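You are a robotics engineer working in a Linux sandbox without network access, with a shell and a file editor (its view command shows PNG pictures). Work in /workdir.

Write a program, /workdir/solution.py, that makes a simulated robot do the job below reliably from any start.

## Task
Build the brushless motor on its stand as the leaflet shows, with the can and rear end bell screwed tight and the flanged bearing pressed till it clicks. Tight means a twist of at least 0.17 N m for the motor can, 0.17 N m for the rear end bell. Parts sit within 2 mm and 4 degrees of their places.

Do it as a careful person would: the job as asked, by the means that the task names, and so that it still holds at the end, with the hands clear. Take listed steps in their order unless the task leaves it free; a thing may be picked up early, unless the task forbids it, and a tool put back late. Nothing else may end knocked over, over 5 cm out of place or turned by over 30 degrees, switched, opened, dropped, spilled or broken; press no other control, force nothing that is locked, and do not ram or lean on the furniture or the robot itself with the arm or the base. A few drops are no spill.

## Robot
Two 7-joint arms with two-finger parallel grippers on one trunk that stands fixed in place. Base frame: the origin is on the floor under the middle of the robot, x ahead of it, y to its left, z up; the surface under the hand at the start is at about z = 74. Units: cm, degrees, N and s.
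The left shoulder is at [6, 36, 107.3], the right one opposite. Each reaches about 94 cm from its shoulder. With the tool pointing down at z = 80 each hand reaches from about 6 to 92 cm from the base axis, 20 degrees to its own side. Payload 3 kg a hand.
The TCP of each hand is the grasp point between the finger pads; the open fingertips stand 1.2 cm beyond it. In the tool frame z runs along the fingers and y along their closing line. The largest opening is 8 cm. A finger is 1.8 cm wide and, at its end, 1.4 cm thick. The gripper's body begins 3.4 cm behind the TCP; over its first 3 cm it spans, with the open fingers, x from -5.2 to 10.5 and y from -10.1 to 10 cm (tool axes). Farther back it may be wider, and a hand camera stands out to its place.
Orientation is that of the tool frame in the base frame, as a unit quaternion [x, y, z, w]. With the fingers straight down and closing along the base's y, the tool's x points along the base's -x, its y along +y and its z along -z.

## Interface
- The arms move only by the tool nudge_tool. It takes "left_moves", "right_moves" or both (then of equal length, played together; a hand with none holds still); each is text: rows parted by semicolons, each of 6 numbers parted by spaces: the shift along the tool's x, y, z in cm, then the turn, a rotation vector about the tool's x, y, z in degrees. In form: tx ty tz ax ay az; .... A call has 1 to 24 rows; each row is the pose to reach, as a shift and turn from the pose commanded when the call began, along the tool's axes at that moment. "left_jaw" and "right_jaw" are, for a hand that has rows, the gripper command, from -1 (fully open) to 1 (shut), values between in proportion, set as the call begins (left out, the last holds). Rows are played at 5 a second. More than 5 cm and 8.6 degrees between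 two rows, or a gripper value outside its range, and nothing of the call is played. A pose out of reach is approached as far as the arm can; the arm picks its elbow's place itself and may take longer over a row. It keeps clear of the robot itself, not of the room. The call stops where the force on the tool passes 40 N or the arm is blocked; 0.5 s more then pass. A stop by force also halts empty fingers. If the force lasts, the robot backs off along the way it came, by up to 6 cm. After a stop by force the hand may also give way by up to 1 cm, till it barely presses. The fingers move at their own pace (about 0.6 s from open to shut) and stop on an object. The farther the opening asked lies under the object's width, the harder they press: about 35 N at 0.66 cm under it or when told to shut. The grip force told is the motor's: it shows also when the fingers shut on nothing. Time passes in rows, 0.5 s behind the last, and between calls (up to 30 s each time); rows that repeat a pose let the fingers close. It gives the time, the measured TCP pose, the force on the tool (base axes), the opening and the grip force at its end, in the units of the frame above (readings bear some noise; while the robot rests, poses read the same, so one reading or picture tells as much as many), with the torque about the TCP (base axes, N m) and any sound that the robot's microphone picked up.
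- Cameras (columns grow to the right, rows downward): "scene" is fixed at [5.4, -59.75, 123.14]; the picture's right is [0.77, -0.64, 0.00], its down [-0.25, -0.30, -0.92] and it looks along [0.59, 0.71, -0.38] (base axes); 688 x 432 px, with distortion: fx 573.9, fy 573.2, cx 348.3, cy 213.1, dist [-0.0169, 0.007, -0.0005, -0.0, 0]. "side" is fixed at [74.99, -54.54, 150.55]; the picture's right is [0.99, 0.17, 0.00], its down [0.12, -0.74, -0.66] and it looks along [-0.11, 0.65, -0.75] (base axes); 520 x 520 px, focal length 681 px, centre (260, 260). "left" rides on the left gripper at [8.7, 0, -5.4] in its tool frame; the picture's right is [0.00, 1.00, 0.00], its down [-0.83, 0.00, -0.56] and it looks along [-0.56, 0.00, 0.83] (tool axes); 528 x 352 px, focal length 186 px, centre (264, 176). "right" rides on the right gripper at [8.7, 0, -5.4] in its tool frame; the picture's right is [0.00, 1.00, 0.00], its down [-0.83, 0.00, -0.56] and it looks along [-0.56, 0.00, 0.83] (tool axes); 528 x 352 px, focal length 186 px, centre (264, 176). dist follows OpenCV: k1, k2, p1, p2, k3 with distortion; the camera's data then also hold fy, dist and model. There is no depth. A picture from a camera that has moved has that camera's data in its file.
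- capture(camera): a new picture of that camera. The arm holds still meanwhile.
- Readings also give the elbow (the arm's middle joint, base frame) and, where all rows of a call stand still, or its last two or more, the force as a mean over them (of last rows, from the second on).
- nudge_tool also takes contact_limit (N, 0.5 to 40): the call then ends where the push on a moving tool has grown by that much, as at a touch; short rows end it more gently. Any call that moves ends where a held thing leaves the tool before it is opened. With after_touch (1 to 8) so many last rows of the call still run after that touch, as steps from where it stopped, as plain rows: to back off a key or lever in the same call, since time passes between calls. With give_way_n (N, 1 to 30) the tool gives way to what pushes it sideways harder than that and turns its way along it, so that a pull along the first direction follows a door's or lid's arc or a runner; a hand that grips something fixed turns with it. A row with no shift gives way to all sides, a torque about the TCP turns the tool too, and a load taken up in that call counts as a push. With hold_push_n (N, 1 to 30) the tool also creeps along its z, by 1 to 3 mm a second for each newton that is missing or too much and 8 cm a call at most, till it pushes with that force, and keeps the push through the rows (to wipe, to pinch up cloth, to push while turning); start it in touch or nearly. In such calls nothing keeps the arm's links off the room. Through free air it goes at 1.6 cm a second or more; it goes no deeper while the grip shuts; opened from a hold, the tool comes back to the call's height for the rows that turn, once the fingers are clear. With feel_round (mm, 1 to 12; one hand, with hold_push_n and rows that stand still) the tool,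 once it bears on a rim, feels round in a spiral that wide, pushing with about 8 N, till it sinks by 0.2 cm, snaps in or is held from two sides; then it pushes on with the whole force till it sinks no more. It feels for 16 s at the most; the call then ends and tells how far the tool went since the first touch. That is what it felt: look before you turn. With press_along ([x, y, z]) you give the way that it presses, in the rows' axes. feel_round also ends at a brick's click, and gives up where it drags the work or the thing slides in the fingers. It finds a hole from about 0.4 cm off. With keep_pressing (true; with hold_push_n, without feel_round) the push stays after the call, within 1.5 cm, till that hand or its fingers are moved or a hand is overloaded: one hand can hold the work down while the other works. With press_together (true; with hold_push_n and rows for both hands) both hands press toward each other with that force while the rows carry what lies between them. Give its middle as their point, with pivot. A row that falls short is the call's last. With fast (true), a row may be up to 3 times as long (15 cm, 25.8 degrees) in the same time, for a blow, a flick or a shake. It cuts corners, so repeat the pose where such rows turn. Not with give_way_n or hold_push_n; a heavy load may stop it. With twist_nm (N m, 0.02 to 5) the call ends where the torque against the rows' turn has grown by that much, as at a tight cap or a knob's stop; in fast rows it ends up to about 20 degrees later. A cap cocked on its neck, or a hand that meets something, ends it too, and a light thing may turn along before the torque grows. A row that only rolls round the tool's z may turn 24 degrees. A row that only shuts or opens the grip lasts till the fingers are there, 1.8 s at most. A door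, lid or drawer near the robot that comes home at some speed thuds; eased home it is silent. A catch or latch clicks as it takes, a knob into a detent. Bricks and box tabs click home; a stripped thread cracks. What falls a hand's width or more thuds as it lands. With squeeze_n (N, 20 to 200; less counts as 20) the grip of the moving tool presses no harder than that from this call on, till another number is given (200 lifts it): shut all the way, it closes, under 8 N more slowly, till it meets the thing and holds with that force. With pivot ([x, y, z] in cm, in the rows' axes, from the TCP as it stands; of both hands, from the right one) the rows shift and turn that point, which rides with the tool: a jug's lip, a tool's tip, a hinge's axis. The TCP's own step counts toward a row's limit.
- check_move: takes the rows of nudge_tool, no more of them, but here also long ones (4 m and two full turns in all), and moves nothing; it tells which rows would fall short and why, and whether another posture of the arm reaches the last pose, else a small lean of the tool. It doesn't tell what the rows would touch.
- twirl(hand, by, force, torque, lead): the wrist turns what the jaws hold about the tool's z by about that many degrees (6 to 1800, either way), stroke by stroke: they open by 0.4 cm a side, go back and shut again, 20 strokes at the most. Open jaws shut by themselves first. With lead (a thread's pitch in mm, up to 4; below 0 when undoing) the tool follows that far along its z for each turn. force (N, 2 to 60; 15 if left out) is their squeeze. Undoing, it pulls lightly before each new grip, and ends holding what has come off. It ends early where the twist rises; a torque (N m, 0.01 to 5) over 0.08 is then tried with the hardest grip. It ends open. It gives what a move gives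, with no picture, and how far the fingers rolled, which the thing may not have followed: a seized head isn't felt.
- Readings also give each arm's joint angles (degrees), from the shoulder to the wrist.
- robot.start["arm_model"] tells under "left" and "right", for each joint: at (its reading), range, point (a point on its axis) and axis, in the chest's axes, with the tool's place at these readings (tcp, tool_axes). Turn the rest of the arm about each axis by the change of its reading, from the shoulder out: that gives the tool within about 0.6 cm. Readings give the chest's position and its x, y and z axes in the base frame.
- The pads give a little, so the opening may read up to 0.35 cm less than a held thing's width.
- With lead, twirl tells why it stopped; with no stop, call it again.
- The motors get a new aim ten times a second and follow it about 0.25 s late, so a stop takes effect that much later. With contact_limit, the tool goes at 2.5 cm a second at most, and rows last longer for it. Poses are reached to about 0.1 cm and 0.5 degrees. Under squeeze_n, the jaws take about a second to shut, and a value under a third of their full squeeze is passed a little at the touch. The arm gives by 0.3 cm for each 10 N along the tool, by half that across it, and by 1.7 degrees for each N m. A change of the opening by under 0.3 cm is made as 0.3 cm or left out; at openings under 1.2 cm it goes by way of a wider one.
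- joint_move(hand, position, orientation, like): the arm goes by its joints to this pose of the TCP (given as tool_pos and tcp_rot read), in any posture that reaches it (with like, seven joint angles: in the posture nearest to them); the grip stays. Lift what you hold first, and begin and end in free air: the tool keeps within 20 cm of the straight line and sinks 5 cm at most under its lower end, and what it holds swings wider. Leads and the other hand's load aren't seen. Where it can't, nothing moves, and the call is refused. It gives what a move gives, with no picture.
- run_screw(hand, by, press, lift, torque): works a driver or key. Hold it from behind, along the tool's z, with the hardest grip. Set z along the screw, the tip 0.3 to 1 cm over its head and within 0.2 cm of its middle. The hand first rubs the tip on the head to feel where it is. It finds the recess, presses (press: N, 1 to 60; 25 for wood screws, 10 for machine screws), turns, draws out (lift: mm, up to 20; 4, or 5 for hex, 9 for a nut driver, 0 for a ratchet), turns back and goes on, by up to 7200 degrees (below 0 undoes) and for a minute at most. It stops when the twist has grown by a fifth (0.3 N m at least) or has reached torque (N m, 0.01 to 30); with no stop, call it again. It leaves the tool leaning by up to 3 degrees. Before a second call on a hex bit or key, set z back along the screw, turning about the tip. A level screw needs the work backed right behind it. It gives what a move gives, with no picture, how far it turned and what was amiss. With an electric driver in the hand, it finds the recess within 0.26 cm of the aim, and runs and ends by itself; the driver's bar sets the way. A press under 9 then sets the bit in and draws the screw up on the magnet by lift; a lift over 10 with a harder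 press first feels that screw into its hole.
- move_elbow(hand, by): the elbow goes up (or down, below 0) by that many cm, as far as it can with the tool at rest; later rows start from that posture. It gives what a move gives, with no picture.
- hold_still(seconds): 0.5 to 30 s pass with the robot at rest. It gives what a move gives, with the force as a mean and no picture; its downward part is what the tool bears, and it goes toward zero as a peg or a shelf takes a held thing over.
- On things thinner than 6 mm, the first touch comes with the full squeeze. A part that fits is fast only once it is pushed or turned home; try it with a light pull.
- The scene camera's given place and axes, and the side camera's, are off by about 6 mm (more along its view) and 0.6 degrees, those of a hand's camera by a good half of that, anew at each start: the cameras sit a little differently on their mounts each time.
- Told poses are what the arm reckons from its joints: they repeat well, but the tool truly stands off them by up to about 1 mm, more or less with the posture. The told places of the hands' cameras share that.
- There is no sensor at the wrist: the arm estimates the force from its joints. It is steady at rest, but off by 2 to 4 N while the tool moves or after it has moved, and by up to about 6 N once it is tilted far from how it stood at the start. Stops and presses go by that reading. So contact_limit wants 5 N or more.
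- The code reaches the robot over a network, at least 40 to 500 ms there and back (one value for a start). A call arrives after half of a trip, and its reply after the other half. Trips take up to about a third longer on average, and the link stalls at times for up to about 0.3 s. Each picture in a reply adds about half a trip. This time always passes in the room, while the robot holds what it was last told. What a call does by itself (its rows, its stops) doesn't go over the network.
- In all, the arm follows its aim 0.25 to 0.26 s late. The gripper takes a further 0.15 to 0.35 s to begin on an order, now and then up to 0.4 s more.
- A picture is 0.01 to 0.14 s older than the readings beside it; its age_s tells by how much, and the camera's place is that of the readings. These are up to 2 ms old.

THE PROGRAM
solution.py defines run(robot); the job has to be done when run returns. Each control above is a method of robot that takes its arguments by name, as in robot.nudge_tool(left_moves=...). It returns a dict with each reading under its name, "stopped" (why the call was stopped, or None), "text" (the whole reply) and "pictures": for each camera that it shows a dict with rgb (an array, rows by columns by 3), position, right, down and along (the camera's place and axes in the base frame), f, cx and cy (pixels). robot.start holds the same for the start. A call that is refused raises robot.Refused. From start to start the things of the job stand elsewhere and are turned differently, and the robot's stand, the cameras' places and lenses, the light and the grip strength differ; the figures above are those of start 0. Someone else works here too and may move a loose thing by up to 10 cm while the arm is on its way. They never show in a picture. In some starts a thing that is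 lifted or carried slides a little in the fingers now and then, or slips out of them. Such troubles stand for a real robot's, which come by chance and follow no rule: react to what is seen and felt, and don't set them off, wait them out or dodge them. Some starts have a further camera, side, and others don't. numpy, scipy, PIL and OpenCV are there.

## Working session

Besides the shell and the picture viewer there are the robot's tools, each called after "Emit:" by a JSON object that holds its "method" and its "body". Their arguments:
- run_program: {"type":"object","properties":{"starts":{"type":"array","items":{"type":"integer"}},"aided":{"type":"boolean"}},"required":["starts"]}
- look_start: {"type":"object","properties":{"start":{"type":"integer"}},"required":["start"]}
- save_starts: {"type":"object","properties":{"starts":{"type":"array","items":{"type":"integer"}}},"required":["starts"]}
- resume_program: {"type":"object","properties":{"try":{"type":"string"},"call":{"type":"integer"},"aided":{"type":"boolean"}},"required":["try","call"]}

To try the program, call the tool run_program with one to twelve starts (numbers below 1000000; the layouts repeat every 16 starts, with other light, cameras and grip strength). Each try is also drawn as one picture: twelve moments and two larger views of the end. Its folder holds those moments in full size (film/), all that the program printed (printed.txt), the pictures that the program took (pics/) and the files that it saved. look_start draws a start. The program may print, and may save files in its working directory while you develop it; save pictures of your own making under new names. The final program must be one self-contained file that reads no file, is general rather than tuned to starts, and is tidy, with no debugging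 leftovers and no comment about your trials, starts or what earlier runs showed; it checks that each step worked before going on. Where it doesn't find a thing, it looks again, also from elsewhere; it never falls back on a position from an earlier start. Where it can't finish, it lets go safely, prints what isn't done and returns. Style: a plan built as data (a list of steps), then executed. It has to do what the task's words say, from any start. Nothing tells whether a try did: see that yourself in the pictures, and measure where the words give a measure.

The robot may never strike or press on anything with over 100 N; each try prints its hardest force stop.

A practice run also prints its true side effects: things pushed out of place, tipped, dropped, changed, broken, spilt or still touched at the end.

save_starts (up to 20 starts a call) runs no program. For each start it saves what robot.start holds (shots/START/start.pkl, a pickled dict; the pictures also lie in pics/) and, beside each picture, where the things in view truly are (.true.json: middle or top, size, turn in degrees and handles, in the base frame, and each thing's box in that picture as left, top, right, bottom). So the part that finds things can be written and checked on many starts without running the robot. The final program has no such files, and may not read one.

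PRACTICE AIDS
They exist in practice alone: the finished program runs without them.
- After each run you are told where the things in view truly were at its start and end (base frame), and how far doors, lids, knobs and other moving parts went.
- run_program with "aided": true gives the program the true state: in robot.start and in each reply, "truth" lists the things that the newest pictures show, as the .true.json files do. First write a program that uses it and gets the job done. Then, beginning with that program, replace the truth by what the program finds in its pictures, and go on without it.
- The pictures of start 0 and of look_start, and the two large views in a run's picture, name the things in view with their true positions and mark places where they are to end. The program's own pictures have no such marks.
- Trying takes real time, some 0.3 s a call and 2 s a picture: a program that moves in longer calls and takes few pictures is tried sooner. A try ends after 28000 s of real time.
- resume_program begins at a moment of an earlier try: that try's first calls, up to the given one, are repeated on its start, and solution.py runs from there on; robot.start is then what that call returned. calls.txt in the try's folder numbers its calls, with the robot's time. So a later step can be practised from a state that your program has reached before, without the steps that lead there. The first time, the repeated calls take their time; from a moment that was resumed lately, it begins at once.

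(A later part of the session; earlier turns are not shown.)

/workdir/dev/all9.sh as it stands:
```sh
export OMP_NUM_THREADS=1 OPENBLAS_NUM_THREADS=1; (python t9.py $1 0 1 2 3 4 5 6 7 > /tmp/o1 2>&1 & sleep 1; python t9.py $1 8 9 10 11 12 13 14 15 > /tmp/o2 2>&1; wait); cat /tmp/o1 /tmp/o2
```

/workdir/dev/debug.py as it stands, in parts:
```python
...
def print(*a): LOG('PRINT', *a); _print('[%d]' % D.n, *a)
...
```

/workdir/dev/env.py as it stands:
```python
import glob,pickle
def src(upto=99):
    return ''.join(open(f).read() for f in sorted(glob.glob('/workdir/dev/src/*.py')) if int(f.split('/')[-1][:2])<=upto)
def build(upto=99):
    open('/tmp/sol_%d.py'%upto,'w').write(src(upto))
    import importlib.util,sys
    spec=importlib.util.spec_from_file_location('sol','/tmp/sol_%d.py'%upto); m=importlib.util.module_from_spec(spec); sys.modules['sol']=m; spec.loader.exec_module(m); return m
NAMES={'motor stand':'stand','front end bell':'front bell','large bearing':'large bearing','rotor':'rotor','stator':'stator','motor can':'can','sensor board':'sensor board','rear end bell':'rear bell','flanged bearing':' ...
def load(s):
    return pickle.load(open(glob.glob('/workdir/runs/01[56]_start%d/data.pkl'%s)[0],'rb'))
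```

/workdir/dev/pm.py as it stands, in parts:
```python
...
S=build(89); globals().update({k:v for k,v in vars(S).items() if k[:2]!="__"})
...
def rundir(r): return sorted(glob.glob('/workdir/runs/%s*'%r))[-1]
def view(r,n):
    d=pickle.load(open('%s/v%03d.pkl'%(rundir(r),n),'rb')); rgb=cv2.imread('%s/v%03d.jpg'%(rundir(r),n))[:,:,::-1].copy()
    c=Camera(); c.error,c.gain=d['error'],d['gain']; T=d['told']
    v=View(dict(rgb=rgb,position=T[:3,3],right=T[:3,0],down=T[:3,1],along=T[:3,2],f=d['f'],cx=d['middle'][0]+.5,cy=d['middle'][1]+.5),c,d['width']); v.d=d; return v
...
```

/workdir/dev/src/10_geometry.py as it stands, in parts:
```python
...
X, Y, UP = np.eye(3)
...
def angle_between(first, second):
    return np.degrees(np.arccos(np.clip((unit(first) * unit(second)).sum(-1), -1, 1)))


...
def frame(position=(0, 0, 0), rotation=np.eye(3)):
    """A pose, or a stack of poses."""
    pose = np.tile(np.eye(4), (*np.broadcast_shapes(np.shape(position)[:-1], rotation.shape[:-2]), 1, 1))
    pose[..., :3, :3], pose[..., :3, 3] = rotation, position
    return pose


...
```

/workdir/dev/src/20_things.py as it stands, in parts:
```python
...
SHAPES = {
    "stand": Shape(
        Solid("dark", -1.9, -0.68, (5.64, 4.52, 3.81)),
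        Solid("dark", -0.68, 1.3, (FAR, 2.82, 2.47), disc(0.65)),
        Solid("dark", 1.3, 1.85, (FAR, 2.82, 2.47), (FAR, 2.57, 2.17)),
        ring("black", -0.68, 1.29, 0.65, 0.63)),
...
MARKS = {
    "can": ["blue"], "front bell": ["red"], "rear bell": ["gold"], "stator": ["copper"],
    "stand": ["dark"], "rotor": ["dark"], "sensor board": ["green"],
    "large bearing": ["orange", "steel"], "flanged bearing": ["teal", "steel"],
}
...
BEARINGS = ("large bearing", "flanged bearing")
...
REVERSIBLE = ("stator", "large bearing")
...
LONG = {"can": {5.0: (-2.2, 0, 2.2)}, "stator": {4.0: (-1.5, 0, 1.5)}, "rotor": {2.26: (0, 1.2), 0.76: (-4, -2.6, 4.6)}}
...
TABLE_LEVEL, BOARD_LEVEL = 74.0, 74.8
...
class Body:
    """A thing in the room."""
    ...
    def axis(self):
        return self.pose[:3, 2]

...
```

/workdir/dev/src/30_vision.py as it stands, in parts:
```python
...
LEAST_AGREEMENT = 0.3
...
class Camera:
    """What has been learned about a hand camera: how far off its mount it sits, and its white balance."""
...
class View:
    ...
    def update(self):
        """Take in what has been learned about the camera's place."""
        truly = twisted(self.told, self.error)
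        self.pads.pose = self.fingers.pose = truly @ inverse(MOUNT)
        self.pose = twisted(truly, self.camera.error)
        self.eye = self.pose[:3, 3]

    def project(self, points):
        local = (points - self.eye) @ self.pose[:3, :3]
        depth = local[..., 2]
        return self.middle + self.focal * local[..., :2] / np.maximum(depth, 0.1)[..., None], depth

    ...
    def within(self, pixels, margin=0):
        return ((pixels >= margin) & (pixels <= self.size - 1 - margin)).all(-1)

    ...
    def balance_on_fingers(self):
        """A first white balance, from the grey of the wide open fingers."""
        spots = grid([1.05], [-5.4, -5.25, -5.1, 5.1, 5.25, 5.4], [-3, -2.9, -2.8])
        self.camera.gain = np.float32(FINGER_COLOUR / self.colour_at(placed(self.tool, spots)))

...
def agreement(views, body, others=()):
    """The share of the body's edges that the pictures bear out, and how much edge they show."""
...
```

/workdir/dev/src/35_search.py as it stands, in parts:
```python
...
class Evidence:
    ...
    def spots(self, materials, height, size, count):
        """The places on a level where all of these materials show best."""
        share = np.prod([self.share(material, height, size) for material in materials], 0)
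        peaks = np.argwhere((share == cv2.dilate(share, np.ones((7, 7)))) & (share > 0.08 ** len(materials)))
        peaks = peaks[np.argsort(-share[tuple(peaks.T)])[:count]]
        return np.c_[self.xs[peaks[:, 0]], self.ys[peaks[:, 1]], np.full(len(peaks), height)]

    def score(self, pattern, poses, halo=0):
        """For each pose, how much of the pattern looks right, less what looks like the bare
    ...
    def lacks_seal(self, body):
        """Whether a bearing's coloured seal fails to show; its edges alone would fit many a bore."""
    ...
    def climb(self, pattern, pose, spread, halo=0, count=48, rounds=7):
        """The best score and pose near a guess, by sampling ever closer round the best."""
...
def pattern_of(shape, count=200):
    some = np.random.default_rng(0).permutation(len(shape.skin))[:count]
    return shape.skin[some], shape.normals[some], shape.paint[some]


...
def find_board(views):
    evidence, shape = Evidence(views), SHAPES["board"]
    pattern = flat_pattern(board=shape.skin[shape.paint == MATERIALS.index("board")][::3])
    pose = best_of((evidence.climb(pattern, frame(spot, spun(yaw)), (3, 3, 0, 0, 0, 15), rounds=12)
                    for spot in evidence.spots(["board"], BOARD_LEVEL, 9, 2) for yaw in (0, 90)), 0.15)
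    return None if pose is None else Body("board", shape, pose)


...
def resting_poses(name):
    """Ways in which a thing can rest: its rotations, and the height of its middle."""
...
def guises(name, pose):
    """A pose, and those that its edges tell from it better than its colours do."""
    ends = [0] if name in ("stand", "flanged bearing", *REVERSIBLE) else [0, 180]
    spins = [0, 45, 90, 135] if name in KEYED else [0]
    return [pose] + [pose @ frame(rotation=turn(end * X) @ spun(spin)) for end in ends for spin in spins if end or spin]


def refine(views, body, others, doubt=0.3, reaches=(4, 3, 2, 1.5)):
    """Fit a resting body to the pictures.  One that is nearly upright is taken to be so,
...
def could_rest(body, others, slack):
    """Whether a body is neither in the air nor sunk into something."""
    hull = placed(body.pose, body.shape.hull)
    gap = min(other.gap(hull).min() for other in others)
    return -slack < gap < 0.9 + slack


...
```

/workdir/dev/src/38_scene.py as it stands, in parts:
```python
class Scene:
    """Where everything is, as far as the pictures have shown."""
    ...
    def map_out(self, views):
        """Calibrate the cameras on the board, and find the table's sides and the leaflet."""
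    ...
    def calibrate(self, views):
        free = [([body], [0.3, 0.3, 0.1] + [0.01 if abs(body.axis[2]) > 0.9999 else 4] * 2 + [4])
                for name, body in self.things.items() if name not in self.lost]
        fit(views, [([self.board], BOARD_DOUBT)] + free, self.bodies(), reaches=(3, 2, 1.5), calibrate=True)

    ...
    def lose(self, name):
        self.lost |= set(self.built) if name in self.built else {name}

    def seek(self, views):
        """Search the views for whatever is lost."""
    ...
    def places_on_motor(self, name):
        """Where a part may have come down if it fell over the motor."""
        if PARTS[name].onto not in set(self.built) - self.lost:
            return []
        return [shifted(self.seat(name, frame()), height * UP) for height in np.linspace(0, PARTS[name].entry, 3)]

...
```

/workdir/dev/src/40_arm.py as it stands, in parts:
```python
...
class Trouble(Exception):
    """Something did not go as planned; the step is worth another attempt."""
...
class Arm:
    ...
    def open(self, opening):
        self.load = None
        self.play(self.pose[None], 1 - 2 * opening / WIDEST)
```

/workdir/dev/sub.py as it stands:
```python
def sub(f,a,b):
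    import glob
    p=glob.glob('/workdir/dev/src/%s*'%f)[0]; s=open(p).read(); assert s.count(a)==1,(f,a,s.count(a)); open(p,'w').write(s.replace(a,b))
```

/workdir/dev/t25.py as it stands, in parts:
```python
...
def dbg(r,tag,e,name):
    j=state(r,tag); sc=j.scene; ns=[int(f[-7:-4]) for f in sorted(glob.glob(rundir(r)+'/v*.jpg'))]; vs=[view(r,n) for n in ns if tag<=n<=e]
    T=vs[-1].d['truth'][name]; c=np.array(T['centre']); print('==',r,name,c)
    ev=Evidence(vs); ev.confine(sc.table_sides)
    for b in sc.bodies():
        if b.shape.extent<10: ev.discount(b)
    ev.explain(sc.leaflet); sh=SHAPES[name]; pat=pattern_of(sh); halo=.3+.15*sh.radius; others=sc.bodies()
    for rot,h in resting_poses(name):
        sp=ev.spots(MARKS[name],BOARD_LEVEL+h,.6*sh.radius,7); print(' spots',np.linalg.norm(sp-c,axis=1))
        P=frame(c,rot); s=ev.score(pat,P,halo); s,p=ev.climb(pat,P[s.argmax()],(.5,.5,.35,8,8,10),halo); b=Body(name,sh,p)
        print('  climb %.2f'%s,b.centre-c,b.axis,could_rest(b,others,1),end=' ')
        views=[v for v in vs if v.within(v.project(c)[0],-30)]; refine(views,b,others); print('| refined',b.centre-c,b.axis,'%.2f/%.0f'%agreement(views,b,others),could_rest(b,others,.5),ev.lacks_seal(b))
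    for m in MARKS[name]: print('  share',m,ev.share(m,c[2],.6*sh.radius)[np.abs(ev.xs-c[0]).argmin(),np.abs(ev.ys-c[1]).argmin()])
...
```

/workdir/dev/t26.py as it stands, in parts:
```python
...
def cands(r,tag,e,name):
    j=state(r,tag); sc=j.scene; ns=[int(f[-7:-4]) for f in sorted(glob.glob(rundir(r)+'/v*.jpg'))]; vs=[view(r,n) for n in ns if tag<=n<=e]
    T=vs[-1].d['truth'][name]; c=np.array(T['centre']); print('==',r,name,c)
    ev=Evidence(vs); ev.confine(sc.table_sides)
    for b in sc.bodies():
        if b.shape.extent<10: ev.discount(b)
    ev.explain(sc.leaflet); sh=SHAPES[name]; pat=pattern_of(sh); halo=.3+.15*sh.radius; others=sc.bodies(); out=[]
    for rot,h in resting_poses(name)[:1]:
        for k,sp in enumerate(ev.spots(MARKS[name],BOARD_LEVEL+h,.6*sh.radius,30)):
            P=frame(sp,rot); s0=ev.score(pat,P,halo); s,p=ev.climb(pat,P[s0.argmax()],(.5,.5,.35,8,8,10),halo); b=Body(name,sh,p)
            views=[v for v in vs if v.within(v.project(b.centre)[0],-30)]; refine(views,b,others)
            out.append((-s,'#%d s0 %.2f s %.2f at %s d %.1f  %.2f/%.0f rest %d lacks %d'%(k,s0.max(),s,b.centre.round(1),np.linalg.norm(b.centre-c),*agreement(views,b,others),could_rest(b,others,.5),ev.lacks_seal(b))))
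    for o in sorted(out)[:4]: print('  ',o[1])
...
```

```bash
cd /workdir/dev; W=170 sh lg.sh 034_start0 275 400 | head -70; cat lg.sh; cat t9.py
```

```text
275 sight True can est [ 78.48 -16.03 76.57] tilt 90.7 ERR [-0.12 -0.03 0.07] tt 90 [0.88/141]
281 INJECTED can [74.77 -9.01 79.71]
281 PRINT Trouble: the can slipped out of the fingers (injected)
281 ===== recover cpu 112
281 LOST can
283 ===== put_in can cpu 112
299 seek: lost set()
299 PICK can right pitch 0 lean 0 to [48.28 -5.81 82.86] True
303 sight True can est [ 76.75 -11.11 77.17] tilt 180.0 ERR [-0.05 -0.01 0.07] tt 180 [1.00/72]
303 PRINT Trouble: the can lies otherwise than it seemed to
303 ===== recover cpu 117
305 ===== put_in can cpu 117
305 PICK can right pitch 120 lean 60 to [65.85 0.24 77.26] False
308 sight True can est [ 76.7 -11.05 77.15] tilt 180.0 ERR [-0.1 0.05 0.05] tt 180 [0.86/95]
310 sight True can est [ 76.69 -11.05 77.16] tilt 180.0 ERR [-0.11 0.05 0.06] tt 180 [0.85/97]
312 sight True can est [ 76.71 -11.05 77.17] tilt 180.0 ERR [-0.09 0.05 0.07] tt 180 [0.98/104]
317 load can est [65.87 0.28 79.72] tilt 90.0 ERR [-0.03 -0.02 0.02] tt 90 hold [-1.94 -0. 1.11] [0.83/87]
319 . r rows 7 {cl: 6} [67.72, -1.17, 77.37] f [-0.4, 1.0, -1.8] mz 0.2 w 4.96  TOUCH; 
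322 sight True can est [66.13 0.38 77.35] tilt 90.2 ERR [ 0.13 -0.02 0.05] tt 90 [0.72/97]
322 PICK can right pitch 45 lean 45 to [69.85 0.35 77.94] False
324 sight True can est [65.97 0.5 77.29] tilt 91.3 ERR [-0.03 0.1 -0.01] tt 90 [0.77/183]
326 sight True can est [65.96 0.49 77.29] tilt 91.3 ERR [-0.04 0.09 -0.01] tt 90 [0.91/164]
328 sight True can est [65.96 0.5 77.3 ] tilt 90.7 ERR [-0.04 0.1 0. ] tt 90 [0.79/147]
334 load can est [69.87 0.38 80.43] tilt 0.4 ERR [-0.03 -0.02 0.03] tt 1 hold [ 0.86 -0.01 1.64] [0.68/123]
336 . r rows 7 {cl: 6} [70.21, -0.1, 79.78] f [-1.3, 0.4, -0.8] mz 0.21 w 4.96  TOUCH; 
339 sight True can est [69.87 0.37 77.96] tilt 0.0 ERR [-0.03 -0.03 0.06] tt 0 [0.80/159]
339 PICK can left pitch 0 lean 0 to [48.28 -5.81 82.86] True
344 sight True can est [69.9 0.28 77.95] tilt 0.0 ERR [-0. -0.12 0.05] tt 0 [0.87/145]
346 sight True can est [69.89 0.27 77.98] tilt 0.0 ERR [-0.01 -0.13 0.08] tt 0 [0.84/175]
348 sight True can est [69.89 0.27 78. ] tilt 0.0 ERR [-0.01 -0.13 0.1 ] tt 0 [0.71/182]
355 motor True stator est [48.28 -5.68 82.01] tilt 0.0 ERR [ 0.08 -0.18 0.01] tt 0 [0.26/96, 0.31/159, 0.00/0, 0.74/45, 0.77/152]
355 load can est [48.3 -5.77 93.77] tilt 0.3 ERR [-0. -0.17 0.07] tt 0 hold [-0.09 0.01 2.11] [0.86/165]
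357 motor True stator est [48.27 -5.7 82. ] tilt 0.0 ERR [ 0.07 -0.2 0. ] tt 0 [0.23/98, 0.51/152, 0.00/0, 0.15/9, 0.75/120]
357 load can est [48.31 -5.65 90.75] tilt 0.4 ERR [ 0.01 -0.05 0.05] tt 0 hold [-0.04 0.01 2.07] [0.88/166]
359 . l rows 24 {cl: 6} [48.2, -5.56, 84.49] f [-2.9, 0.5, -0.5] mz 0.11 w 4.94  TOUCH; 
362 motor True stator est [48.26 -5.71 82.03] tilt 0.0 ERR [ 0.06 -0.21 0.03] tt 0 [0.33/60, 0.77/21, 0.00/0, 0.56/52, 0.00/7]
362 SEATED True can est [48.26 -5.71 82.38] tilt 0.0 ERR [ 0.06 -0.11 -0.02] tt 0 [0.75/171] [48.2, -5.6, 82.4]
362 ===== screw can cpu 138
364 motor True can est [48.19 -5.78 82.41] tilt 0.0 ERR [-0.01 -0.18 0.01] tt 0 [0.43/92, 0.66/18, 0.00/0, 0.61/52, 0.04/6, 0.91/171]
366 motor True can est [48.17 -5.77 82.43] tilt 0.0 ERR [-0.03 -0.17 0.03] tt 0 [0.47/92, 0.71/18, 0.00/0, 0.40/53, 0.00/0, 0.92/198]
368 motor True can est [48.15 -5.78 82.49] tilt 0.0 ERR [-0.05 -0.18 0.09] tt 0 [0.35/94, 0.82/16, 0.00/0, 0.61/26, 0.00/4, 0.62/190]
377 motor True can est [48.16 -5.82 82.41] tilt 0.0 ERR [-0.04 -0.12 0.11] tt 0 [0.35/95, 0.57/19, 0.00/0, 0.60/28, 0.00/3, 0.83/180]
382 . l rows 24 {twist_nm: 0.24} [48.18, -5.64, 84.45] f [-0.1, 0.1, -2.6] mz 0.08 w 4.96  the torque grew by the amount asked; the commanded pose is now the measured one
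397 motor True can est [48.16 -5.79 82.38] tilt 0.0 ERR [-0.04 -0.19 0.08] tt 0 [0.40/96, 0.76/16, 0.00/0, 0.53/27, 0.50/2, 0.80/189]
#!/bin/sh
# usage: lg.sh run from to [all]
d=$(ls -d /workdir/runs/$1* | tail -1)
if [ -n "$4" ]; then awk -v a=$2 -v b=$3 '$1>=a && $1<=b' $d/log.txt; else awk -v a=$2 -v b=$3 '$1>=a && $1<=b && ($2!="." || /stopped|heard|feel_round|reach/)' $d/log.txt; fi | sed "s/stopped in row [0-9]* ([a-z]* hand)://; s/'//g; s/contact_limit/cl/; s/ true tilt/ tt/; s/  */ /g; s/ t [0-9.]* J [^]]*]/ /" | cut -c1-${W:-170}
from vt import *
import sys,time
np.set_printoptions(precision=2,suppress=True,linewidth=200)
tags=sys.argv[1].split(',')
for s in map(int,sys.argv[2:]):
    d=load(s); cams,V=mkviews(d,tags); TT={}
    for v in d['views']: TT.update({NAMES.get(t['name'],t['name']):t for t in v['truth']})
    TT.update({NAMES.get(t['name'],t['name']):t for t in d['start']['truth']})
    t0=time.time()
    over=[v for v in V if v.tag=='over']
    for v in over:
        v.camera.gain=np.float32(FINGER_COLOUR/v.colour_at(placed(v.tool,grid([1.05],[-5.4,-5.25,-5.1,5.1,5.25,5.4],[-3,-2.9,-2.8]))))
    board=find_board(over); table=Body('table',SHAPES['table'],frame((60,0,74)))
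    for v in V:
        if v.tag=='A': v.camera.gain=np.float32(BOARD_COLOUR/v.colour_at(placed(board.pose,grid(range(-12,6),range(-19,20),[0]))))
    fit(V,[([board],[1,1,.05,.05,.05,3])],[table],reaches=(10,8,6,4,3,2),calibrate=True)
    ev=Evidence(V); leaf=find_leaflet(ev,board); ev.confine(ev.table_sides()); t=TT['motor leaflet']
    yw=heading(leaf.pose[:3,1])-90
    print(s,'board',board.centre[:2]-TT['board']['centre'][:2],'leaflet',(leaf.centre+9.65*turn(yw*UP)[:,0])[:2]-t['centre'][:2],round(yw-t['yaw']-90,1),'t %.1f'%(time.time()-t0))
    ev.screen(leaf); B={}
    for n in MARKS:
        if n not in VIVID: ev.explain(leaf)
        b=find(ev,n,[table,board,leaf,*B.values()])
        if b: B[n]=b; ev.explain(b)
        else: print('   MISSING',n)
    t1=time.time()
    fit(V,[([board],[1,1,.05,.05,.05,3])]+[([b],[.3]*3+([.01,.01,4] if abs(b.axis[2])>.9999 else [5]*3)) for b in B.values()],[table,leaf],reaches=(3,2,1.5),calibrate=True)
    out=''
    for n,b in B.items():
        t=TT[n]; e=b.centre-t['centre']; tilt=angle_between(b.axis,UP); sh,ln=agreement(V,b,[table,board,leaf,*B.values()])
        ye=wrapped(heading(b.pose[:3,0])-t['yaw'],180) if n in KEYED else 0
        if n=='stator': tilt=min(tilt,180-tilt)
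        bad=abs(e).max()>.25 or abs(tilt-t['tilt'])>4 or abs(ye)>3
        if bad or sh<.5: print('   ',n,e,'tilt %.0f/%.0f yaw %.1f agree %.2f %d'%(tilt,t['tilt'],ye,sh,ln),'BAD' if bad else '')
        out+=' %.2f'%abs(e).max()
    print('   ',out,'t %.1f %.1f'%(t1-t0,time.time()-t1),flush=True)
    pickle.dump(({n:b.pose for n,b in {**B,'board':board,'leaflet':leaf}.items()},{h:(c.error,c.gain) for h,c in cams.items()}),open('/tmp/found%d.pkl'%s,'wb'))
```

```bash
cd /workdir/dev; sh all9.sh over,A,B,D 2>&1 | grep -v board.*leaflet | cut -c1-130; cat mock.sh mock.py
```

```text
Traceback (most recent call last):
  File "/workdir/dev/t9.py", line 13, in <module>
    board=find_board(over); table=Body('table',SHAPES['table'],frame((60,0,74)))
  File "/tmp/sol_39.py", line 784, in find_board
    evidence, shape = Evidence(views), SHAPES["board"]
                      ~~~~~~~~^^^^^^^
  File "/tmp/sol_39.py", line 668, in __init__
    self.clear_to = [self._map(view.cast(self.pixels, view.hand)[0]) for view in views]
                               ~~~~~~~~~^^^^^^^^^^^^^^^^^^^^^^^^
  File "/tmp/sol_39.py", line 520, in cast
    miss = np.linalg.norm(np.cross(unit(rays), body.centre - self.eye), axis=1)
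                                               ^^^^^^^^^^^
AttributeError: 'str' object has no attribute 'centre'. Did you mean: 'center'?
Traceback (most recent call last):
  File "/workdir/dev/t9.py", line 13, in <module>
    board=find_board(over); table=Body('table',SHAPES['table'],frame((60,0,74)))
  File "/tmp/sol_39.py", line 784, in find_board
    evidence, shape = Evidence(views), SHAPES["board"]
                      ~~~~~~~~^^^^^^^
  File "/tmp/sol_39.py", line 668, in __init__
    self.clear_to = [self._map(view.cast(self.pixels, view.hand)[0]) for view in views]
                               ~~~~~~~~~^^^^^^^^^^^^^^^^^^^^^^^^
  File "/tmp/sol_39.py", line 520, in cast
    miss = np.linalg.norm(np.cross(unit(rays), body.centre - self.eye), axis=1)
                                               ^^^^^^^^^^^
AttributeError: 'str' object has no attribute 'centre'. Did you mean: 'center'?
export OMP_NUM_THREADS=1 OPENBLAS_NUM_THREADS=1; (python mock.py $1 $2 $3 > /tmp/o1 2>&1 & sleep 1; python mock.py $(($1+1)) $2 $3 > /tmp/o2 2>&1; wait); sort -n /tmp/o1 /tmp/o2
"""kinematic dry run of the whole plan: python mock.py first last [mode]"""
from env import *
S=build(89); globals().update({k:v for k,v in vars(S).items() if k[:2]!="__"})
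import sys,time
np.set_printoptions(precision=1,suppress=True,linewidth=200)
class R:
    class Refused(Exception): pass
out=[]
def play(s,poses,jaw=None,**o):
    s.aim=poses[-1]; s.reading=poses[-1].copy(); R.rows+=len(poses)
    if jaw is not None and jaw!=1: s.width=(1-jaw)*WIDEST/2
    if s.load: s.load.pose=s.pose@s.hold
    if s.load and 'contact_limit' in o and s.load.foot<BOARD_LEVEL-.2 and not s.errand.to_seat:
        s.reading=shifted(s.reading,.6*UP); s.load.pose=s.pose@s.hold; return 'touch'
Arm.play=play; Arm.look=lambda s:None; Arm.unwind=lambda s:None
Arm.holding=property(lambda s:True); Arm.clicked=True
Arm.twist=lambda s,*a:True
def shut(s,q): s.width=R.width
Arm.shut=shut
Job.sight=lambda s,a,n,v=():[None]; Job.sight_load=lambda s,a,v:True; Job.survey=lambda s:None
def seated(sc,v,n): sc.things[n].pose=sc.seat(n,sc.things[n].pose); sc.built.append(n); return True
Scene.sight_seated=seated
_pick=Job.pick
def pick(s,n,m):
    R.width=m.width; a=s.scene.things[n].pose@m.symmetry@m.grasp; b=m.goal@m.grasp
    if not m.to_seat or angle_between(b[:3,2],-UP)>16: out.append('%s %s p%.0f %.0f>%.0f%s'%(n,m.arm.name[0],angle_between(m.grasp[:3,2],-UP),angle_between(a[:3,2],-UP),angle_between(b[:3,2],-UP),'S'*m.to_seat))
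    _pick(s,n,m)
Job.pick=pick
_grip=Job.grip
def grip(s,a,n,m): R.width=m.width; _grip(s,a,n,m)
Job.grip=grip
_screw=Job.screw
def screw(s,n): R.width=PARTS[n].width; _screw(s,n)
Job.screw=screw
def scatter(sc,n,rng,lying):
    flip=n in FLAT and rng.random()<.6
    b=sc.things[n]; sh=b.shape
    for _ in range(200):
        c=b.centre+np.r_[rng.uniform(-7,7,2),0] if rng.random()<.5 else b.centre+(sc.things['stand'].centre-b.centre)*rng.random()+np.r_[rng.uniform(-4,4,2),0]
        on=sc.board.gap(np.array([[c[0],c[1],BOARD_LEVEL-1.5]]))[0]
        if abs(on)<1.4: continue
        lv=BOARD_LEVEL if on<0 else TABLE_LEVEL
        P=frame((c[0],c[1],lv),spun(rng.uniform(0,360))@(turn(90*Y) if lying else turn(180*X*flip) if n not in LONG else turn(180*X*(rng.random()<.5))))
        t=Body(n,sh,P); t.pose=shifted(P,(lv-t.foot)*UP)
        if min(o.gap(placed(t.pose,sh.hull)).min() for o in sc.bodies(n) if o not in (sc.table,sc.board))>.3: b.pose=t.pose; return
def go(s,mode):
    d=load(s%16); r=R(); r.start=d['start']; j=Job(r); sc=j.scene; R.rows=0
    for a in j.arms: a.reading=a.rest
    P,C=pickle.load(open('/tmp/found%d.pkl'%(s%16),'rb'))
    sc.board=Body('board',SHAPES['board'],P['board']); sc.leaflet=Body('leaflet',SHAPES['leaflet'],P['leaflet'])
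    for n in MARKS: sc.enter(Body(n,SHAPES[n],P[n]))
    rng=np.random.default_rng(s); out.clear(); S.print=lambda *a:out.append('!'+a[0].replace('Trouble: ','')); t=time.time()
    for _,skill,*args in PLAN[1:]:
        if skill is Job.put_in and mode and rng.random()<(.9 if args[0]=='rotor' else .5):
            scatter(sc,args[0],rng,args[0]=='rotor' or args[0] in LONG and rng.random()<.6); out.append('*'+args[0])
        for k in range(ATTEMPTS):
            if attempt(r,skill,j,*args): break
            attempt(r,j.recover)
        else:
            out.append('FAIL %s %s'%(args,args and sc.things[args[0]].centre))
            pickle.dump(({n:b.pose for n,b in sc.things.items()},sc.built),open('/tmp/fail%d.pkl'%s,'wb'))
            if not args: break
            for a in j.arms: a.load=None; a.reading=a.rest
            sc.held.clear()
            if skill is Job.put_in: seated(sc,0,args[0])
    o=[x for i,x in enumerate(out) if not i or x!=out[i-1]]
    print(s,' | '.join(o),'rows %d t %.0f'%(R.rows,time.time()-t),flush=True)
if __name__=='__main__':
    for s in range(int(sys.argv[1]),int(sys.argv[2]),2): go(s,len(sys.argv)>3)
```

```bash
cd /workdir/dev; cat pm.py | head -50; ls /workdir/runs | tr '\n' ' '; ls /workdir/runs/034_start0 | head -30 | tr '\n' ' '
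```

```text
"""post-mortem helpers"""
from env import *
S=build(89); globals().update({k:v for k,v in vars(S).items() if k[:2]!="__"})
import sys,time,os
np.set_printoptions(precision=2,suppress=True,linewidth=200)
def rundir(r): return sorted(glob.glob('/workdir/runs/%s*'%r))[-1]
def view(r,n):
    d=pickle.load(open('%s/v%03d.pkl'%(rundir(r),n),'rb')); rgb=cv2.imread('%s/v%03d.jpg'%(rundir(r),n))[:,:,::-1].copy()
    c=Camera(); c.error,c.gain=d['error'],d['gain']; T=d['told']
    v=View(dict(rgb=rgb,position=T[:3,3],right=T[:3,0],down=T[:3,1],along=T[:3,2],f=d['f'],cx=d['middle'][0]+.5,cy=d['middle'][1]+.5),c,d['width']); v.d=d; return v
class R: pass
def state(r,tag=None):
    fs=sorted(glob.glob(rundir(r)+'/state_%s*.pkl'%('' if tag is None else '%03d'%tag)))
    st=pickle.load(open(fs[0],'rb')); rb=R(); rb.start=st['start']; j=Job(rb); sc=j.scene
    sc.board=Body('board',SHAPES['board'],st['board']); sc.leaflet=None if st['leaflet'] is None else Body('leaflet',SHAPES['leaflet'],st['leaflet']); sc.table_sides=st['sides']
    sc.things={n:Body(n,SHAPES[n],p) for n,p in st['things'].items()}; sc.built=st['built']; sc.lost=st['lost']
    sc.pegs=[Body('peg',Shape(ring('dark',0,h,r_),ring('dark',h,h+.7*(h<2),.45*r_)),p) for p,h,r_ in st['pegs']]
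    for a,(e,g),(rd,w,o) in zip(j.arms,st['cams'],st['arms']): a.camera.error,a.camera.gain,a.reading,a.width,a.offsets=e,g,rd,w,o
    j.truth=st['truth']; return j
def at(j,v):
    for n,p in v.d['things'].items():
        j.scene.things.setdefault(n,Body(n,SHAPES[n],p)).pose=p
def overlay(v,bodies,others,around=None,half=70,zoom=3):
    c=v.project(around if around is not None else bodies[0].centre)[0].round().astype(int) if bodies or around is not None else np.array([264,176])
    x0,y0=np.clip(c-half,0,v.size-2*half)
    im=cv2.resize(v.rgb[y0:y0+2*half,x0:x0+2*half,::-1].copy(),None,fx=zoom,fy=zoom,interpolation=cv2.INTER_CUBIC)
    for b in bodies:
        pts,_,off,ln,cl=v.edge_offsets(b,others,2)
        for p,o,k in zip(v.project(pts)[0] if len(pts) else [],off,cl):
            q=((p-(x0,y0)+.5)*zoom).astype(int); cv2.circle(im,tuple(int(x) for x in q),1,(0,255,0) if abs(o)<1 and k>.3 else (0,0,255),-1)
    return im
def sheet(ims,cols=3):
    while len(ims)%cols: ims.append(np.zeros_like(ims[0]))
    cv2.imwrite('/workdir/v/a.png',np.vstack([np.hstack(ims[i:i+cols]) for i in range(0,len(ims),cols)]))
002_start0 003_start1 004_start1 005_start1 006_start1 007_start1 008_start1 009_start1 010_start1 011_start1 012_start1 013_start6 014_start10 015_start0 015_start1 015_start6 015_start9 016_start10 016_start11 016_start12 016_start13 016_start14 016_start15 016_start2 016_start3 016_start4 016_start5 016_start7 016_start8 017_start1 018_start1 019_start1 020_start1 021_start1 022_start1 023_start1 024_start3 024_start4 024_start6 024_start7 025_start0 025_start11 025_start12 025_start2 025_start5 026_start1 027_start1 028_start0 028_start10 028_start12 028_start13 028_start14 028_start15 028_start2 028_start5 028_start8 028_start9 029_start16 029_start17 029_start18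 029_start19 029_start20 029_start22 029_start23 029_start24 030_start21 030_start25 030_start26 030_start27 031_start27 032_start0 033_start0 034_start0 034_start1 034_start2 034_start3 034_start4 034_start5 calls.txt film film.png log.txt pics printed.txt solution.py state_023.pkl state_037.pkl state_057.pkl state_108.pkl state_160.pkl state_230.pkl state_281.pkl state_303.pkl state_540.pkl state_558.pkl state_560.pkl v004.jpg v004.pkl v007.jpg v007.pkl v009.jpg v009.pkl v011.jpg v011.pkl v014.jpg v014.pkl v018.jpg v018.pkl 
```

```bash
cd /workdir/dev; cat > t27.py <<'EOF'
"""replay the survey of stored runs"""
from pm import *
def replay(r):
    d=rundir(r); tag=int(sorted(glob.glob(d+'/state_*.pkl'))[0][-7:-4]); ns=[int(f[-7:-4]) for f in sorted(glob.glob(d+'/v*.jpg'))]
    vs=[view(r,n) for n in ns if n<=tag][:8]; cams={'left':Camera(),'right':Camera()}; T={}
    for v in vs: v.camera=cams[v.d['arm']]; v.update(); T.update(v.d['truth'])
    for v in vs[:2]: v.balance_on_fingers()
    sc=Scene(); t=time.time(); sc.board=find_board(vs[:2]); sc.map_out(vs); sc.seek(vs); sc.calibrate(vs); o=''
    for n in MARKS:
        if n in sc.lost: o+=' [%s MISSING]'%n; continue
        b=sc.things[n]; e=b.centre-T[n]['centre']; tilt=angle_between(b.axis,UP)
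        if n in REVERSIBLE: tilt=min(tilt,180-tilt)
        o+=' %.2f'%abs(e).max() if abs(e).max()<.3 and abs(tilt-T[n]['tilt'])<5 else ' [%s %s tilt %.0f/%s]'%(n,e,tilt,T[n]['tilt'])
    print(r,o,'pegs',len(sc.pegs),'%.0fs'%(time.time()-t),flush=True)
for pat in sys.argv[1:]:
    for d in sorted(glob.glob('/workdir/runs/%s*'%pat)): replay(d.split('/')[-1])
EOF
export OMP_NUM_THREADS=1 OPENBLAS_NUM_THREADS=1; (python t27.py 028 031 > /tmp/a.txt 2>&1 &  sleep 1; python t27.py 029 034 > /tmp/b.txt 2>&1; wait); cat /tmp/a.txt /tmp/b.txt
```

```text
028_start0  [can MISSING] 0.07 0.15 0.09 0.11 0.06 0.13 0.06 0.12 pegs 4 26s
028_start10  0.09 0.06 0.08 0.11 0.05 0.05 0.11 0.05 0.05 pegs 4 26s
028_start12  0.04 0.02 0.03 0.06 0.12 0.07 0.13 0.06 0.08 pegs 4 25s
028_start13  0.09 0.10 0.03 0.06 0.13 0.08 0.09 0.09 [flanged bearing MISSING] pegs 3 20s
028_start14  0.05 0.05 0.10 0.09 0.05 0.07 0.10 0.07 0.07 pegs 4 23s
028_start15  0.08 0.15 0.07 0.06 0.05 0.07 0.11 0.07 0.07 pegs 4 26s
028_start2  0.15 0.15 0.07 0.09 0.05 0.05 0.04 0.03 0.03 pegs 4 23s
028_start5  0.04 0.11 0.08 0.05 0.08 0.05 0.13 0.08 0.04 pegs 4 25s
028_start8  0.08 0.04 0.10 0.05 0.06 0.01 0.10 0.02 0.06 pegs 4 26s
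028_start9  0.06 0.09 0.04 0.05 0.07 0.06 0.11 0.09 0.01 pegs 4 26s
031_start27  0.11 0.03 0.05 0.09 0.04 0.03 0.13 0.11 0.11 pegs 4 25s
029_start16  [can [-0.14  0.36  0.06] tilt 87/90] 0.22 0.20 0.21 0.11 0.22 0.21 0.24 0.15 pegs 4 26s
029_start17  0.09 0.15 0.06 0.09 0.06 0.10 0.12 0.11 0.06 pegs 4 28s
029_start18  0.19 0.15 0.10 0.17 0.07 0.14 0.03 0.18 0.05 pegs 4 24s
029_start19  0.07 0.06 0.15 0.06 0.06 0.05 0.16 0.04 0.06 pegs 4 20s
029_start20  0.14 0.10 0.16 0.06 0.10 0.08 0.14 0.13 0.13 pegs 4 25s
029_start22  0.06 0.08 0.08 0.09 0.10 0.07 0.10 0.04 0.10 pegs 4 27s
029_start23  0.10 0.07 0.13 0.19 0.14 0.15 0.20 0.18 0.04 pegs 4 26s
029_start24  0.04 0.06 [rear bell MISSING] 0.07 0.06 0.08 0.13 0.11 0.10 pegs 4 26s
034_start0  0.17 0.07 0.16 0.08 0.11 0.05 0.12 0.06 0.10 pegs 4 29s
034_start1  0.06 0.09 [rear bell MISSING] 0.07 0.10 0.05 0.08 0.11 0.05 pegs 4 27s
034_start2  0.13 0.15 0.06 0.10 0.05 0.05 0.05 0.03 0.05 pegs 4 25s
034_start3  0.07 0.04 0.11 0.12 0.05 0.06 0.05 0.10 0.02 pegs 4 26s
034_start4  0.08 0.10 0.08 0.07 0.01 0.06 0.09 0.05 0.02 pegs 4 28s
034_start5  0.05 0.11 0.06 0.06 0.09 0.05 0.14 0.10 [flanged bearing MISSING] pegs 3 33s
```

```bash
cd /workdir/runs; for r in 028_start0 028_start13 029_start24 034_start1 034_start5; do echo $r; grep -m2 "seek:" $r/log.txt; done; cd ../dev; cat > t28.py <<'EOF'
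from pm import *
import pm
def replay(r,name):
    d=rundir(r); tag=int(sorted(glob.glob(d+'/state_*.pkl'))[0][-7:-4]); ns=[int(f[-7:-4]) for f in sorted(glob.glob(d+'/v*.jpg'))]
    vs=[view(r,n) for n in ns if n<=tag][:8]; cams={'left':Camera(),'right':Camera()}; T={}
    for v in vs: v.camera=cams[v.d['arm']]; v.update(); T.update(v.d['truth'])
    for v in vs[:2]: v.balance_on_fingers()
    sc=Scene(); sc.board=find_board(vs[:2]); sc.map_out(vs)
    F=S.find; c=np.array(T[name]['centre'])
    def find(ev,n,others,hints=()):
        if n==name:
            print('==',r,n,c,T[n]['tilt']); sh=SHAPES[n]; pat=pattern_of(sh); halo=.3+.15*sh.radius
            for rot,h in resting_poses(n):
                sp=ev.spots(MARKS[n],BOARD_LEVEL+h,.6*sh.radius,30); print(' spots',np.linalg.norm(sp-c,axis=1)[:12].round(1), np.array([ev.score(pat,frame(s,rot),halo).max() for s in sp])[:12])
                P=frame(c,rot); s=ev.score(pat,P,halo); s,p=ev.climb(pat,P[s.argmax()],(.5,.5,.35,8,8,10),halo); b=Body(n,sh,p)
                print('  climb %.2f'%s,b.centre-c,b.axis,could_rest(b,others,1),end=' ')
                views=[v for v in vs if v.within(v.project(c)[0],-30)]; refine(views,b,others); print('| refined',b.centre-c,b.axis,'%.2f/%.0f'%agreement(views,b,others),could_rest(b,others,.5),ev.lacks_seal(b))
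            R=S.refine
            def rf(views,b,o,**k):
                p=b.centre-c; a=b.axis; R(views,b,o,**k); print('    try',p,a,'->',b.centre-c,b.axis,'%.2f/%.0f'%agreement(views,b,o),could_rest(b,o,.5),ev.lacks_seal(b))
            S.refine=rf; x=F(ev,n,others,hints); S.refine=R; return x
        return F(ev,n,others,hints)
    S.find=find; sc.seek(vs); S.find=F
a=sys.argv[1:]
for r,n in zip(a[::2],a[1::2]): replay(r,n)
EOF
export OMP_NUM_THREADS=1 OPENBLAS_NUM_THREADS=1; (python t28.py 028_start0 can 028_start13 "flanged bearing" 029_start24 "rear bell" > /tmp/a.txt 2>&1 &  sleep 1; python t28.py 034_start1 "rear bell" 034_start5 "flanged bearing" > /tmp/b.txt 2>&1; wait); cat /tmp/a.txt /tmp/b.txt
```

```text
028_start0
23 seek: lost set()
71 seek: lost set()
028_start13
24 seek: lost set()
218 seek: lost set()
029_start24
23 seek: lost set()
034_start1
23 seek: lost set()
57 seek: lost set()
034_start5
23 seek: lost set()
53 seek: lost set()
== 028_start0 can [ 78.6 -16.   76.5] 90
 spots [1.9] [0.62]
  climb 0.88 [-0.62  0.33 -0.01] [-0.34 -0.34  0.88] False | refined [-0.06 -0.21  0.04] [-0.5  -0.39  0.77] 0.17/875 False False
 spots [1.7] [0.75]
  climb 1.15 [-0.   -0.14 -0.06] [-0.28  0.96 -0.04] True | refined [-0.16  0.03  0.16] [-0.28  0.96  0.04] 0.66/927 True False
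    try [ 0.31 -0.5  -0.08] [-0.42 -0.88  0.22] -> [ 0.21 -0.45 -0.09] [-0.24 -0.88  0.4 ] 0.27/819 False False
    try [ 0.31 -0.5  -0.08] [ 0.42  0.88 -0.22] -> [ 0.45 -0.37 -0.38] [ 0.12  0.92 -0.36] 0.31/804 False False
    try [ 0.63 -1.29  1.18] [0.19 0.08 0.98] -> [ 1.52 -1.01  0.42] [0.26 0.09 0.96] 0.19/927 False False
    try [ 0.63 -1.29  1.18] [-0.19 -0.08 -0.98] -> [ 0.13 -0.94  1.5 ] [-0.04 -0.13 -0.99] 0.21/577 True False
== 028_start13 flanged bearing [66.7 -2.5 75.7] 0
 spots [ 0.5 11.5 22.4 38.8 20.5  9.6 19.5 26.  27.6 21.  44.6 19. ] [-0.16 -0.85 -0.68 -0.11 -0.83 -0.87 -0.68 -0.74 -1.04 -0.59 -0.91 -1.05]
  climb 0.29 [-0.04  0.13  0.17] [ 0.21 -0.04  0.98] True | refined [-0.1   0.14  0.  ] [0. 0. 1.] 0.26/860 True False
 spots [ 0.4 11.5 22.1 20.4  9.6 39.1 25.1 19.  19.5 43.8 21.2  4.9] [-0.05 -0.83 -0.63 -0.78 -0.87 -0.07 -0.49 -0.69 -0.61 -0.96 -0.76 -1.15]
  climb 0.06 [ 0.15 -0.02  0.2 ] [-0.8   0.57 -0.19] True | refined [ 0.08 -0.05  0.46] [-0.82  0.57  0.03] 0.19/749 True False
 spots [ 0.3 11.  21.5  8.  25.7 19.2 39.3 20.1  6.5 17.3 43.8 18.8] [-0.12 -0.84 -0.72 -1.07 -0.6  -0.67 -0.07 -0.87 -1.06 -0.75 -1.12 -0.96]
  climb 0.26 [0.03 0.13 0.14] [ 0.07 -0.08  0.99] True | refined [-0.1   0.14  0.  ] [0. 0. 1.] 0.27/859 True False
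    try [-0.07  0.08  0.13] [ 0.21 -0.08  0.98] -> [-0.1   0.15  0.  ] [0. 0. 1.] 0.27/858 True False
    try [-0.02  0.09  0.19] [0.21 0.03 0.98] -> [-0.1   0.14  0.  ] [0. 0. 1.] 0.26/854 True False
== 029_start24 rear bell [ 57.  -15.1  75.7] 0
 spots [ 0.3 23.7] [ 1.44 -0.39]
  climb 1.60 [-0.03 -0.25 -0.18] [0.3  0.23 0.93] True | refined [-0.06 -0.08  0.05] [-0. -0.  1.] 0.91/862 True False
 spots [ 1.3 43.3 34.4 23.6] [ 0.57  0.26  0.26 -0.2 ]
  climb 1.90 [ 0.16 -0.21 -0.12] [ 0.27 -0.66 -0.7 ] False | refined [ 0.02 -0.07 -0.06] [ 0.32 -0.55 -0.77] 0.24/1983 False False
    try [-0.06 -0.15 -0.2 ] [0.23 0.11 0.97] -> [-0.06 -0.09  0.05] [-0. -0.  1.] 0.89/870 True False
    try [-0.06 -0.15 -0.2 ] [-0.23 -0.11 -0.97] -> [-0.02 -0.11  0.12] [ 0.08 -0.08 -0.99] 0.33/2079 True False
== 034_start1 rear bell [ 38.7 -21.2  75.7] 0
 spots [ 0.3 41.8 40.8] [ 1.49  0.17 -1.16]
  climb 1.64 [-0.05 -0.15 -0.11] [0.41 0.21 0.89] False | refined [-0.01 -0.06  0.02] [-0. -0.  1.] 0.86/917 True False
 spots [ 1.4 41.5 34. ] [0.72 0.24 0.3 ]
  climb 2.03 [ 0.06 -0.28 -0.17] [-0.35 -0.8  -0.49] False | refined [-0.04 -0.27 -0.07] [-0.4  -0.8  -0.46] 0.24/1698 False False
    try [-0.13 -0.15 -0.14] [0.27 0.13 0.95] -> [-0.01 -0.06  0.02] [-0. -0.  1.] 0.87/918 True False
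    try [-0.13 -0.15 -0.14] [-0.27 -0.13 -0.95] -> [ 0.01 -0.08  0.1 ] [ 0.03 -0.1  -0.99] 0.34/2259 True False
== 034_start5 flanged bearing [69.1 -9.7 75.7] 0
 spots [27.8 27.   0.5 18.8 27.1 22.  25.7 26.2 24.2 20.1  9.3 21.6] [-0.4  -0.41 -0.3  -0.64 -0.66 -0.71 -0.53 -0.57 -0.65 -1.07 -0.87 -0.85]
  climb -0.01 [ 0.02 -0.05  0.12] [ 0.1  -0.12  0.99] True | refined [-0.01 -0.04  0.02] [0. 0. 1.] 0.34/952 True False
 spots [27.5 26.4  0.4 26.9 24.  25.7 23.3 21.7  9.6 26.1 21.6 18.8] [-0.25 -0.26 -0.34 -0.54 -0.57 -0.19 -0.47 -0.57 -1.02 -0.19 -0.48 -0.61]
  climb -0.21 [ 0.05  0.14 -0.08] [ 0.93 -0.34  0.15] True | refined [-0.26  0.21 -0.42] [ 0.91 -0.4   0.07] 0.25/659 True True
 spots [ 0.2 26.6 25.6 20.8 26.5 23.7 25.  18.4 24.5 35.8 21.  27.2] [-0.17 -0.4  -0.41 -0.7  -0.68 -0.66 -0.61 -0.67 -0.47 -0.48 -0.93 -0.77]
  climb -0.01 [-0.02 -0.01  0.07] [ 0.14 -0.09  0.99] True | refined [-0.01 -0.04  0.02] [0. 0. 1.] 0.34/954 True False
    try [ -6.04 -27.89   0.64] [ 0.33 -0.93 -0.16] -> [ -6.08 -28.02   0.8 ] [ 0.32 -0.93 -0.15] 0.07/248 False False
    try [-0.05 -0.06  0.06] [ 0.22 -0.06  0.97] -> [-0.01 -0.04  0.02] [0. 0. 1.] 0.34/956 True False
    try [  1.18 -26.48   0.74] [ 0.01 -0.99  0.17] -> [  1.22 -26.49   0.83] [-0.03 -1.    0.09] 0.09/405 False False
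```

```bash
cd /workdir/dev; cat > p.py <<'EOF'
from sub import sub
import glob
p=glob.glob('/workdir/dev/src/35*')[0]; s=open(p).read()
i=s.index('def find(evidence, name')
s=s[:i]+'''def first_guesses(evidence, name):
    """The resting poses in which a thing's colours match best."""
    shape, guesses = SHAPES[name], []
    for rotations, height in resting_poses(name):
        rated = []
        for spot in evidence.spots(MARKS[name], BOARD_LEVEL + height, 0.6 * shape.radius, 30):
            poses = frame(spot, rotations)
            scores = evidence.score(pattern_of(shape), poses, halo_of(shape))
            rated.append((scores.max(), poses[scores.argmax()]))
        guesses += [pose for _, pose in ranked(rated)[:7]]
    return guesses


def likely_poses(evidence, name, guesses, others, tilt):
    """The few poses near the guesses that the colours speak for most, with their scores."""
    shape = SHAPES[name]
    spread = (0.4 + 0.15 * shape.radius,) * 2 + (0.35, tilt, tilt, 20)
    climbed = ranked(evidence.climb(pattern_of(shape), guess, spread, halo_of(shape)) for guess in guesses)
    likely = []
    for score, pose in climbed:
        known = any(np.abs(pose - other)[:3, 2:].max() < 0.3 for _, other in likely)
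        if not known and could_rest(Body(name, shape, pose), others, 1.0):
            likely.append((score, pose))
    return [(max(score, 0.1), pose) for score, pose in likely[:3] if score > 0.6 * likely[0][0] - 0.2]


def find(evidence, name, others, hints, mistakes):
    """Search the views for a thing; None unless its colours and its edges are both there.
    It takes more to believe in a place where it was looked for in vain from close by."""
    guesses, found = [*hints, *first_guesses(evidence, name)], []
    for tilt in (0, 8):
        plain = False
        for score, pose in likely_poses(evidence, name, guesses, others, tilt):
            views = [view for view in evidence.views if view.within(view.project(pose[:3, 3])[0], -30)]
            least = LEAST_AGREEMENT + 0.08 * sum(np.linalg.norm(place - pose[:3, 3]) < 1.5 for place in mistakes)
            least -= min(0.45 * score, 0.15) * (name in BEARINGS)
            for guise in guises(name, pose) if views else ():
                body = Body(name, SHAPES[name], guise)
                refine(views, body, others)
                share, length = agreement(views, body, others)
                if share > least and length > 15 and could_rest(body, others, 0.5) and not evidence.lacks_seal(body):
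                    upset = body.axis[2] < -0.7 and name not in REVERSIBLE or abs(body.axis[2]) < 0.7 and name not in LONG
                    found.append(((0.3 if upset else 1) * score * length * (share - least) ** 3, body))
                    plain |= share > least + 0.3
        if plain or name == "stand":
            break
    return best_of(found, 0)
'''
open(p,'w').write(s)
sub('35','''def pattern_of(shape, count=200):
    some = np.random.default_rng(0).permutation(len(shape.skin))[:count]
    return shape.skin[some], shape.normals[some], shape.paint[some]
''','''@functools.cache
def pattern_of(shape):
    some = np.random.default_rng(0).permutation(len(shape.skin))[:200]
    return shape.skin[some], shape.normals[some], shape.paint[some]


def halo_of(shape):
    return 0.3 + 0.15 * shape.radius
''')
sub('35','''def best_of(found, least):
''','''def ranked(found):
    return sorted(found, key=lambda pair: -pair[0])


def best_of(found, least):
''')
sub('38','''self.places_on_motor(name))''','''self.places_on_motor(name), self.mistakes[name])''')
sub('38','''        self.stand_level = None
''','''        self.stand_level, self.mistakes = None, {name: [] for name in MARKS}
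''')
sub('60','''            scene.lose(name)
            raise Trouble(f"the {name} is not where it was")''','''            scene.lose(name)
            scene.mistakes[name].append(expected[:3, 3])
            raise Trouble(f"the {name} is not where it was")''')
EOF
python p.py; export OMP_NUM_THREADS=1 OPENBLAS_NUM_THREADS=1; (python t27.py 028 031 > /tmp/a.txt 2>&1 &  sleep 1; python t27.py 029 034 > /tmp/b.txt 2>&1; wait); cat /tmp/a.txt /tmp/b.txt
```

```text
028_start0  0.16 0.07 0.15 0.09 0.11 0.06 0.13 0.06 0.12 pegs 4 30s
028_start10  0.09 0.06 0.08 0.11 0.05 0.05 0.11 0.05 0.05 pegs 4 28s
028_start12  0.05 0.02 0.04 0.06 0.12 0.07 0.13 0.06 0.08 pegs 4 28s
028_start13  0.08 0.10 0.03 0.06 0.13 0.08 0.10 0.09 0.08 pegs 4 29s
028_start14  0.04 0.05 0.10 0.09 0.05 0.08 0.10 0.07 0.06 pegs 4 28s
028_start15  0.09 0.15 0.06 0.06 0.04 0.07 0.10 0.07 0.06 pegs 4 28s
028_start2  0.12 0.15 0.07 0.09 0.05 0.05 0.04 0.03 0.03 pegs 4 27s
028_start5  0.04 0.11 0.08 0.05 0.08 0.04 0.13 0.08 0.04 pegs 4 28s
028_start8  0.07 0.04 0.10 0.05 0.06 0.01 0.10 0.02 0.06 pegs 4 30s
028_start9  0.06 0.09 0.04 0.04 0.07 0.06 0.11 0.09 0.01 pegs 4 31s
031_start27  0.11 0.03 0.05 0.09 0.04 0.02 0.13 0.10 0.11 pegs 4 25s
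029_start16  [can [-0.15  0.36  0.06] tilt 87/90] 0.22 0.20 0.21 0.11 0.22 0.21 0.24 0.15 pegs 4 31s
029_start17  0.09 0.14 0.06 0.09 0.06 0.10 0.12 0.11 0.06 pegs 4 27s
029_start18  0.18 0.15 0.10 0.17 0.07 0.14 0.03 0.18 0.05 pegs 4 30s
029_start19  0.08 0.06 0.15 0.06 0.06 0.05 0.16 0.04 0.05 pegs 4 31s
029_start20  0.14 0.10 0.16 0.06 0.10 0.08 0.15 0.13 0.12 pegs 4 31s
029_start22  0.06 0.08 0.07 0.09 0.10 0.07 0.09 0.04 0.10 pegs 4 31s
029_start23  0.10 0.07 0.14 0.18 0.14 0.15 0.20 0.17 0.04 pegs 4 33s
029_start24  0.04 0.06 0.10 0.07 0.06 0.09 0.13 0.11 0.09 pegs 4 29s
034_start0  0.17 0.07 0.16 0.08 0.11 0.05 0.13 0.06 0.11 pegs 4 30s
034_start1  0.06 0.09 0.07 0.07 0.10 0.05 0.07 0.11 0.05 pegs 4 27s
034_start2  0.15 0.15 0.06 0.10 0.05 0.05 0.05 0.04 0.03 pegs 4 29s
034_start3  0.06 0.04 0.11 0.12 0.05 0.06 0.06 0.10 0.01 pegs 4 27s
034_start4  0.08 0.10 0.08 0.07 0.01 0.06 0.09 0.06 0.02 pegs 4 27s
034_start5  0.05 0.11 0.07 0.06 0.09 0.04 0.14 0.10 0.05 pegs 4 33s
```

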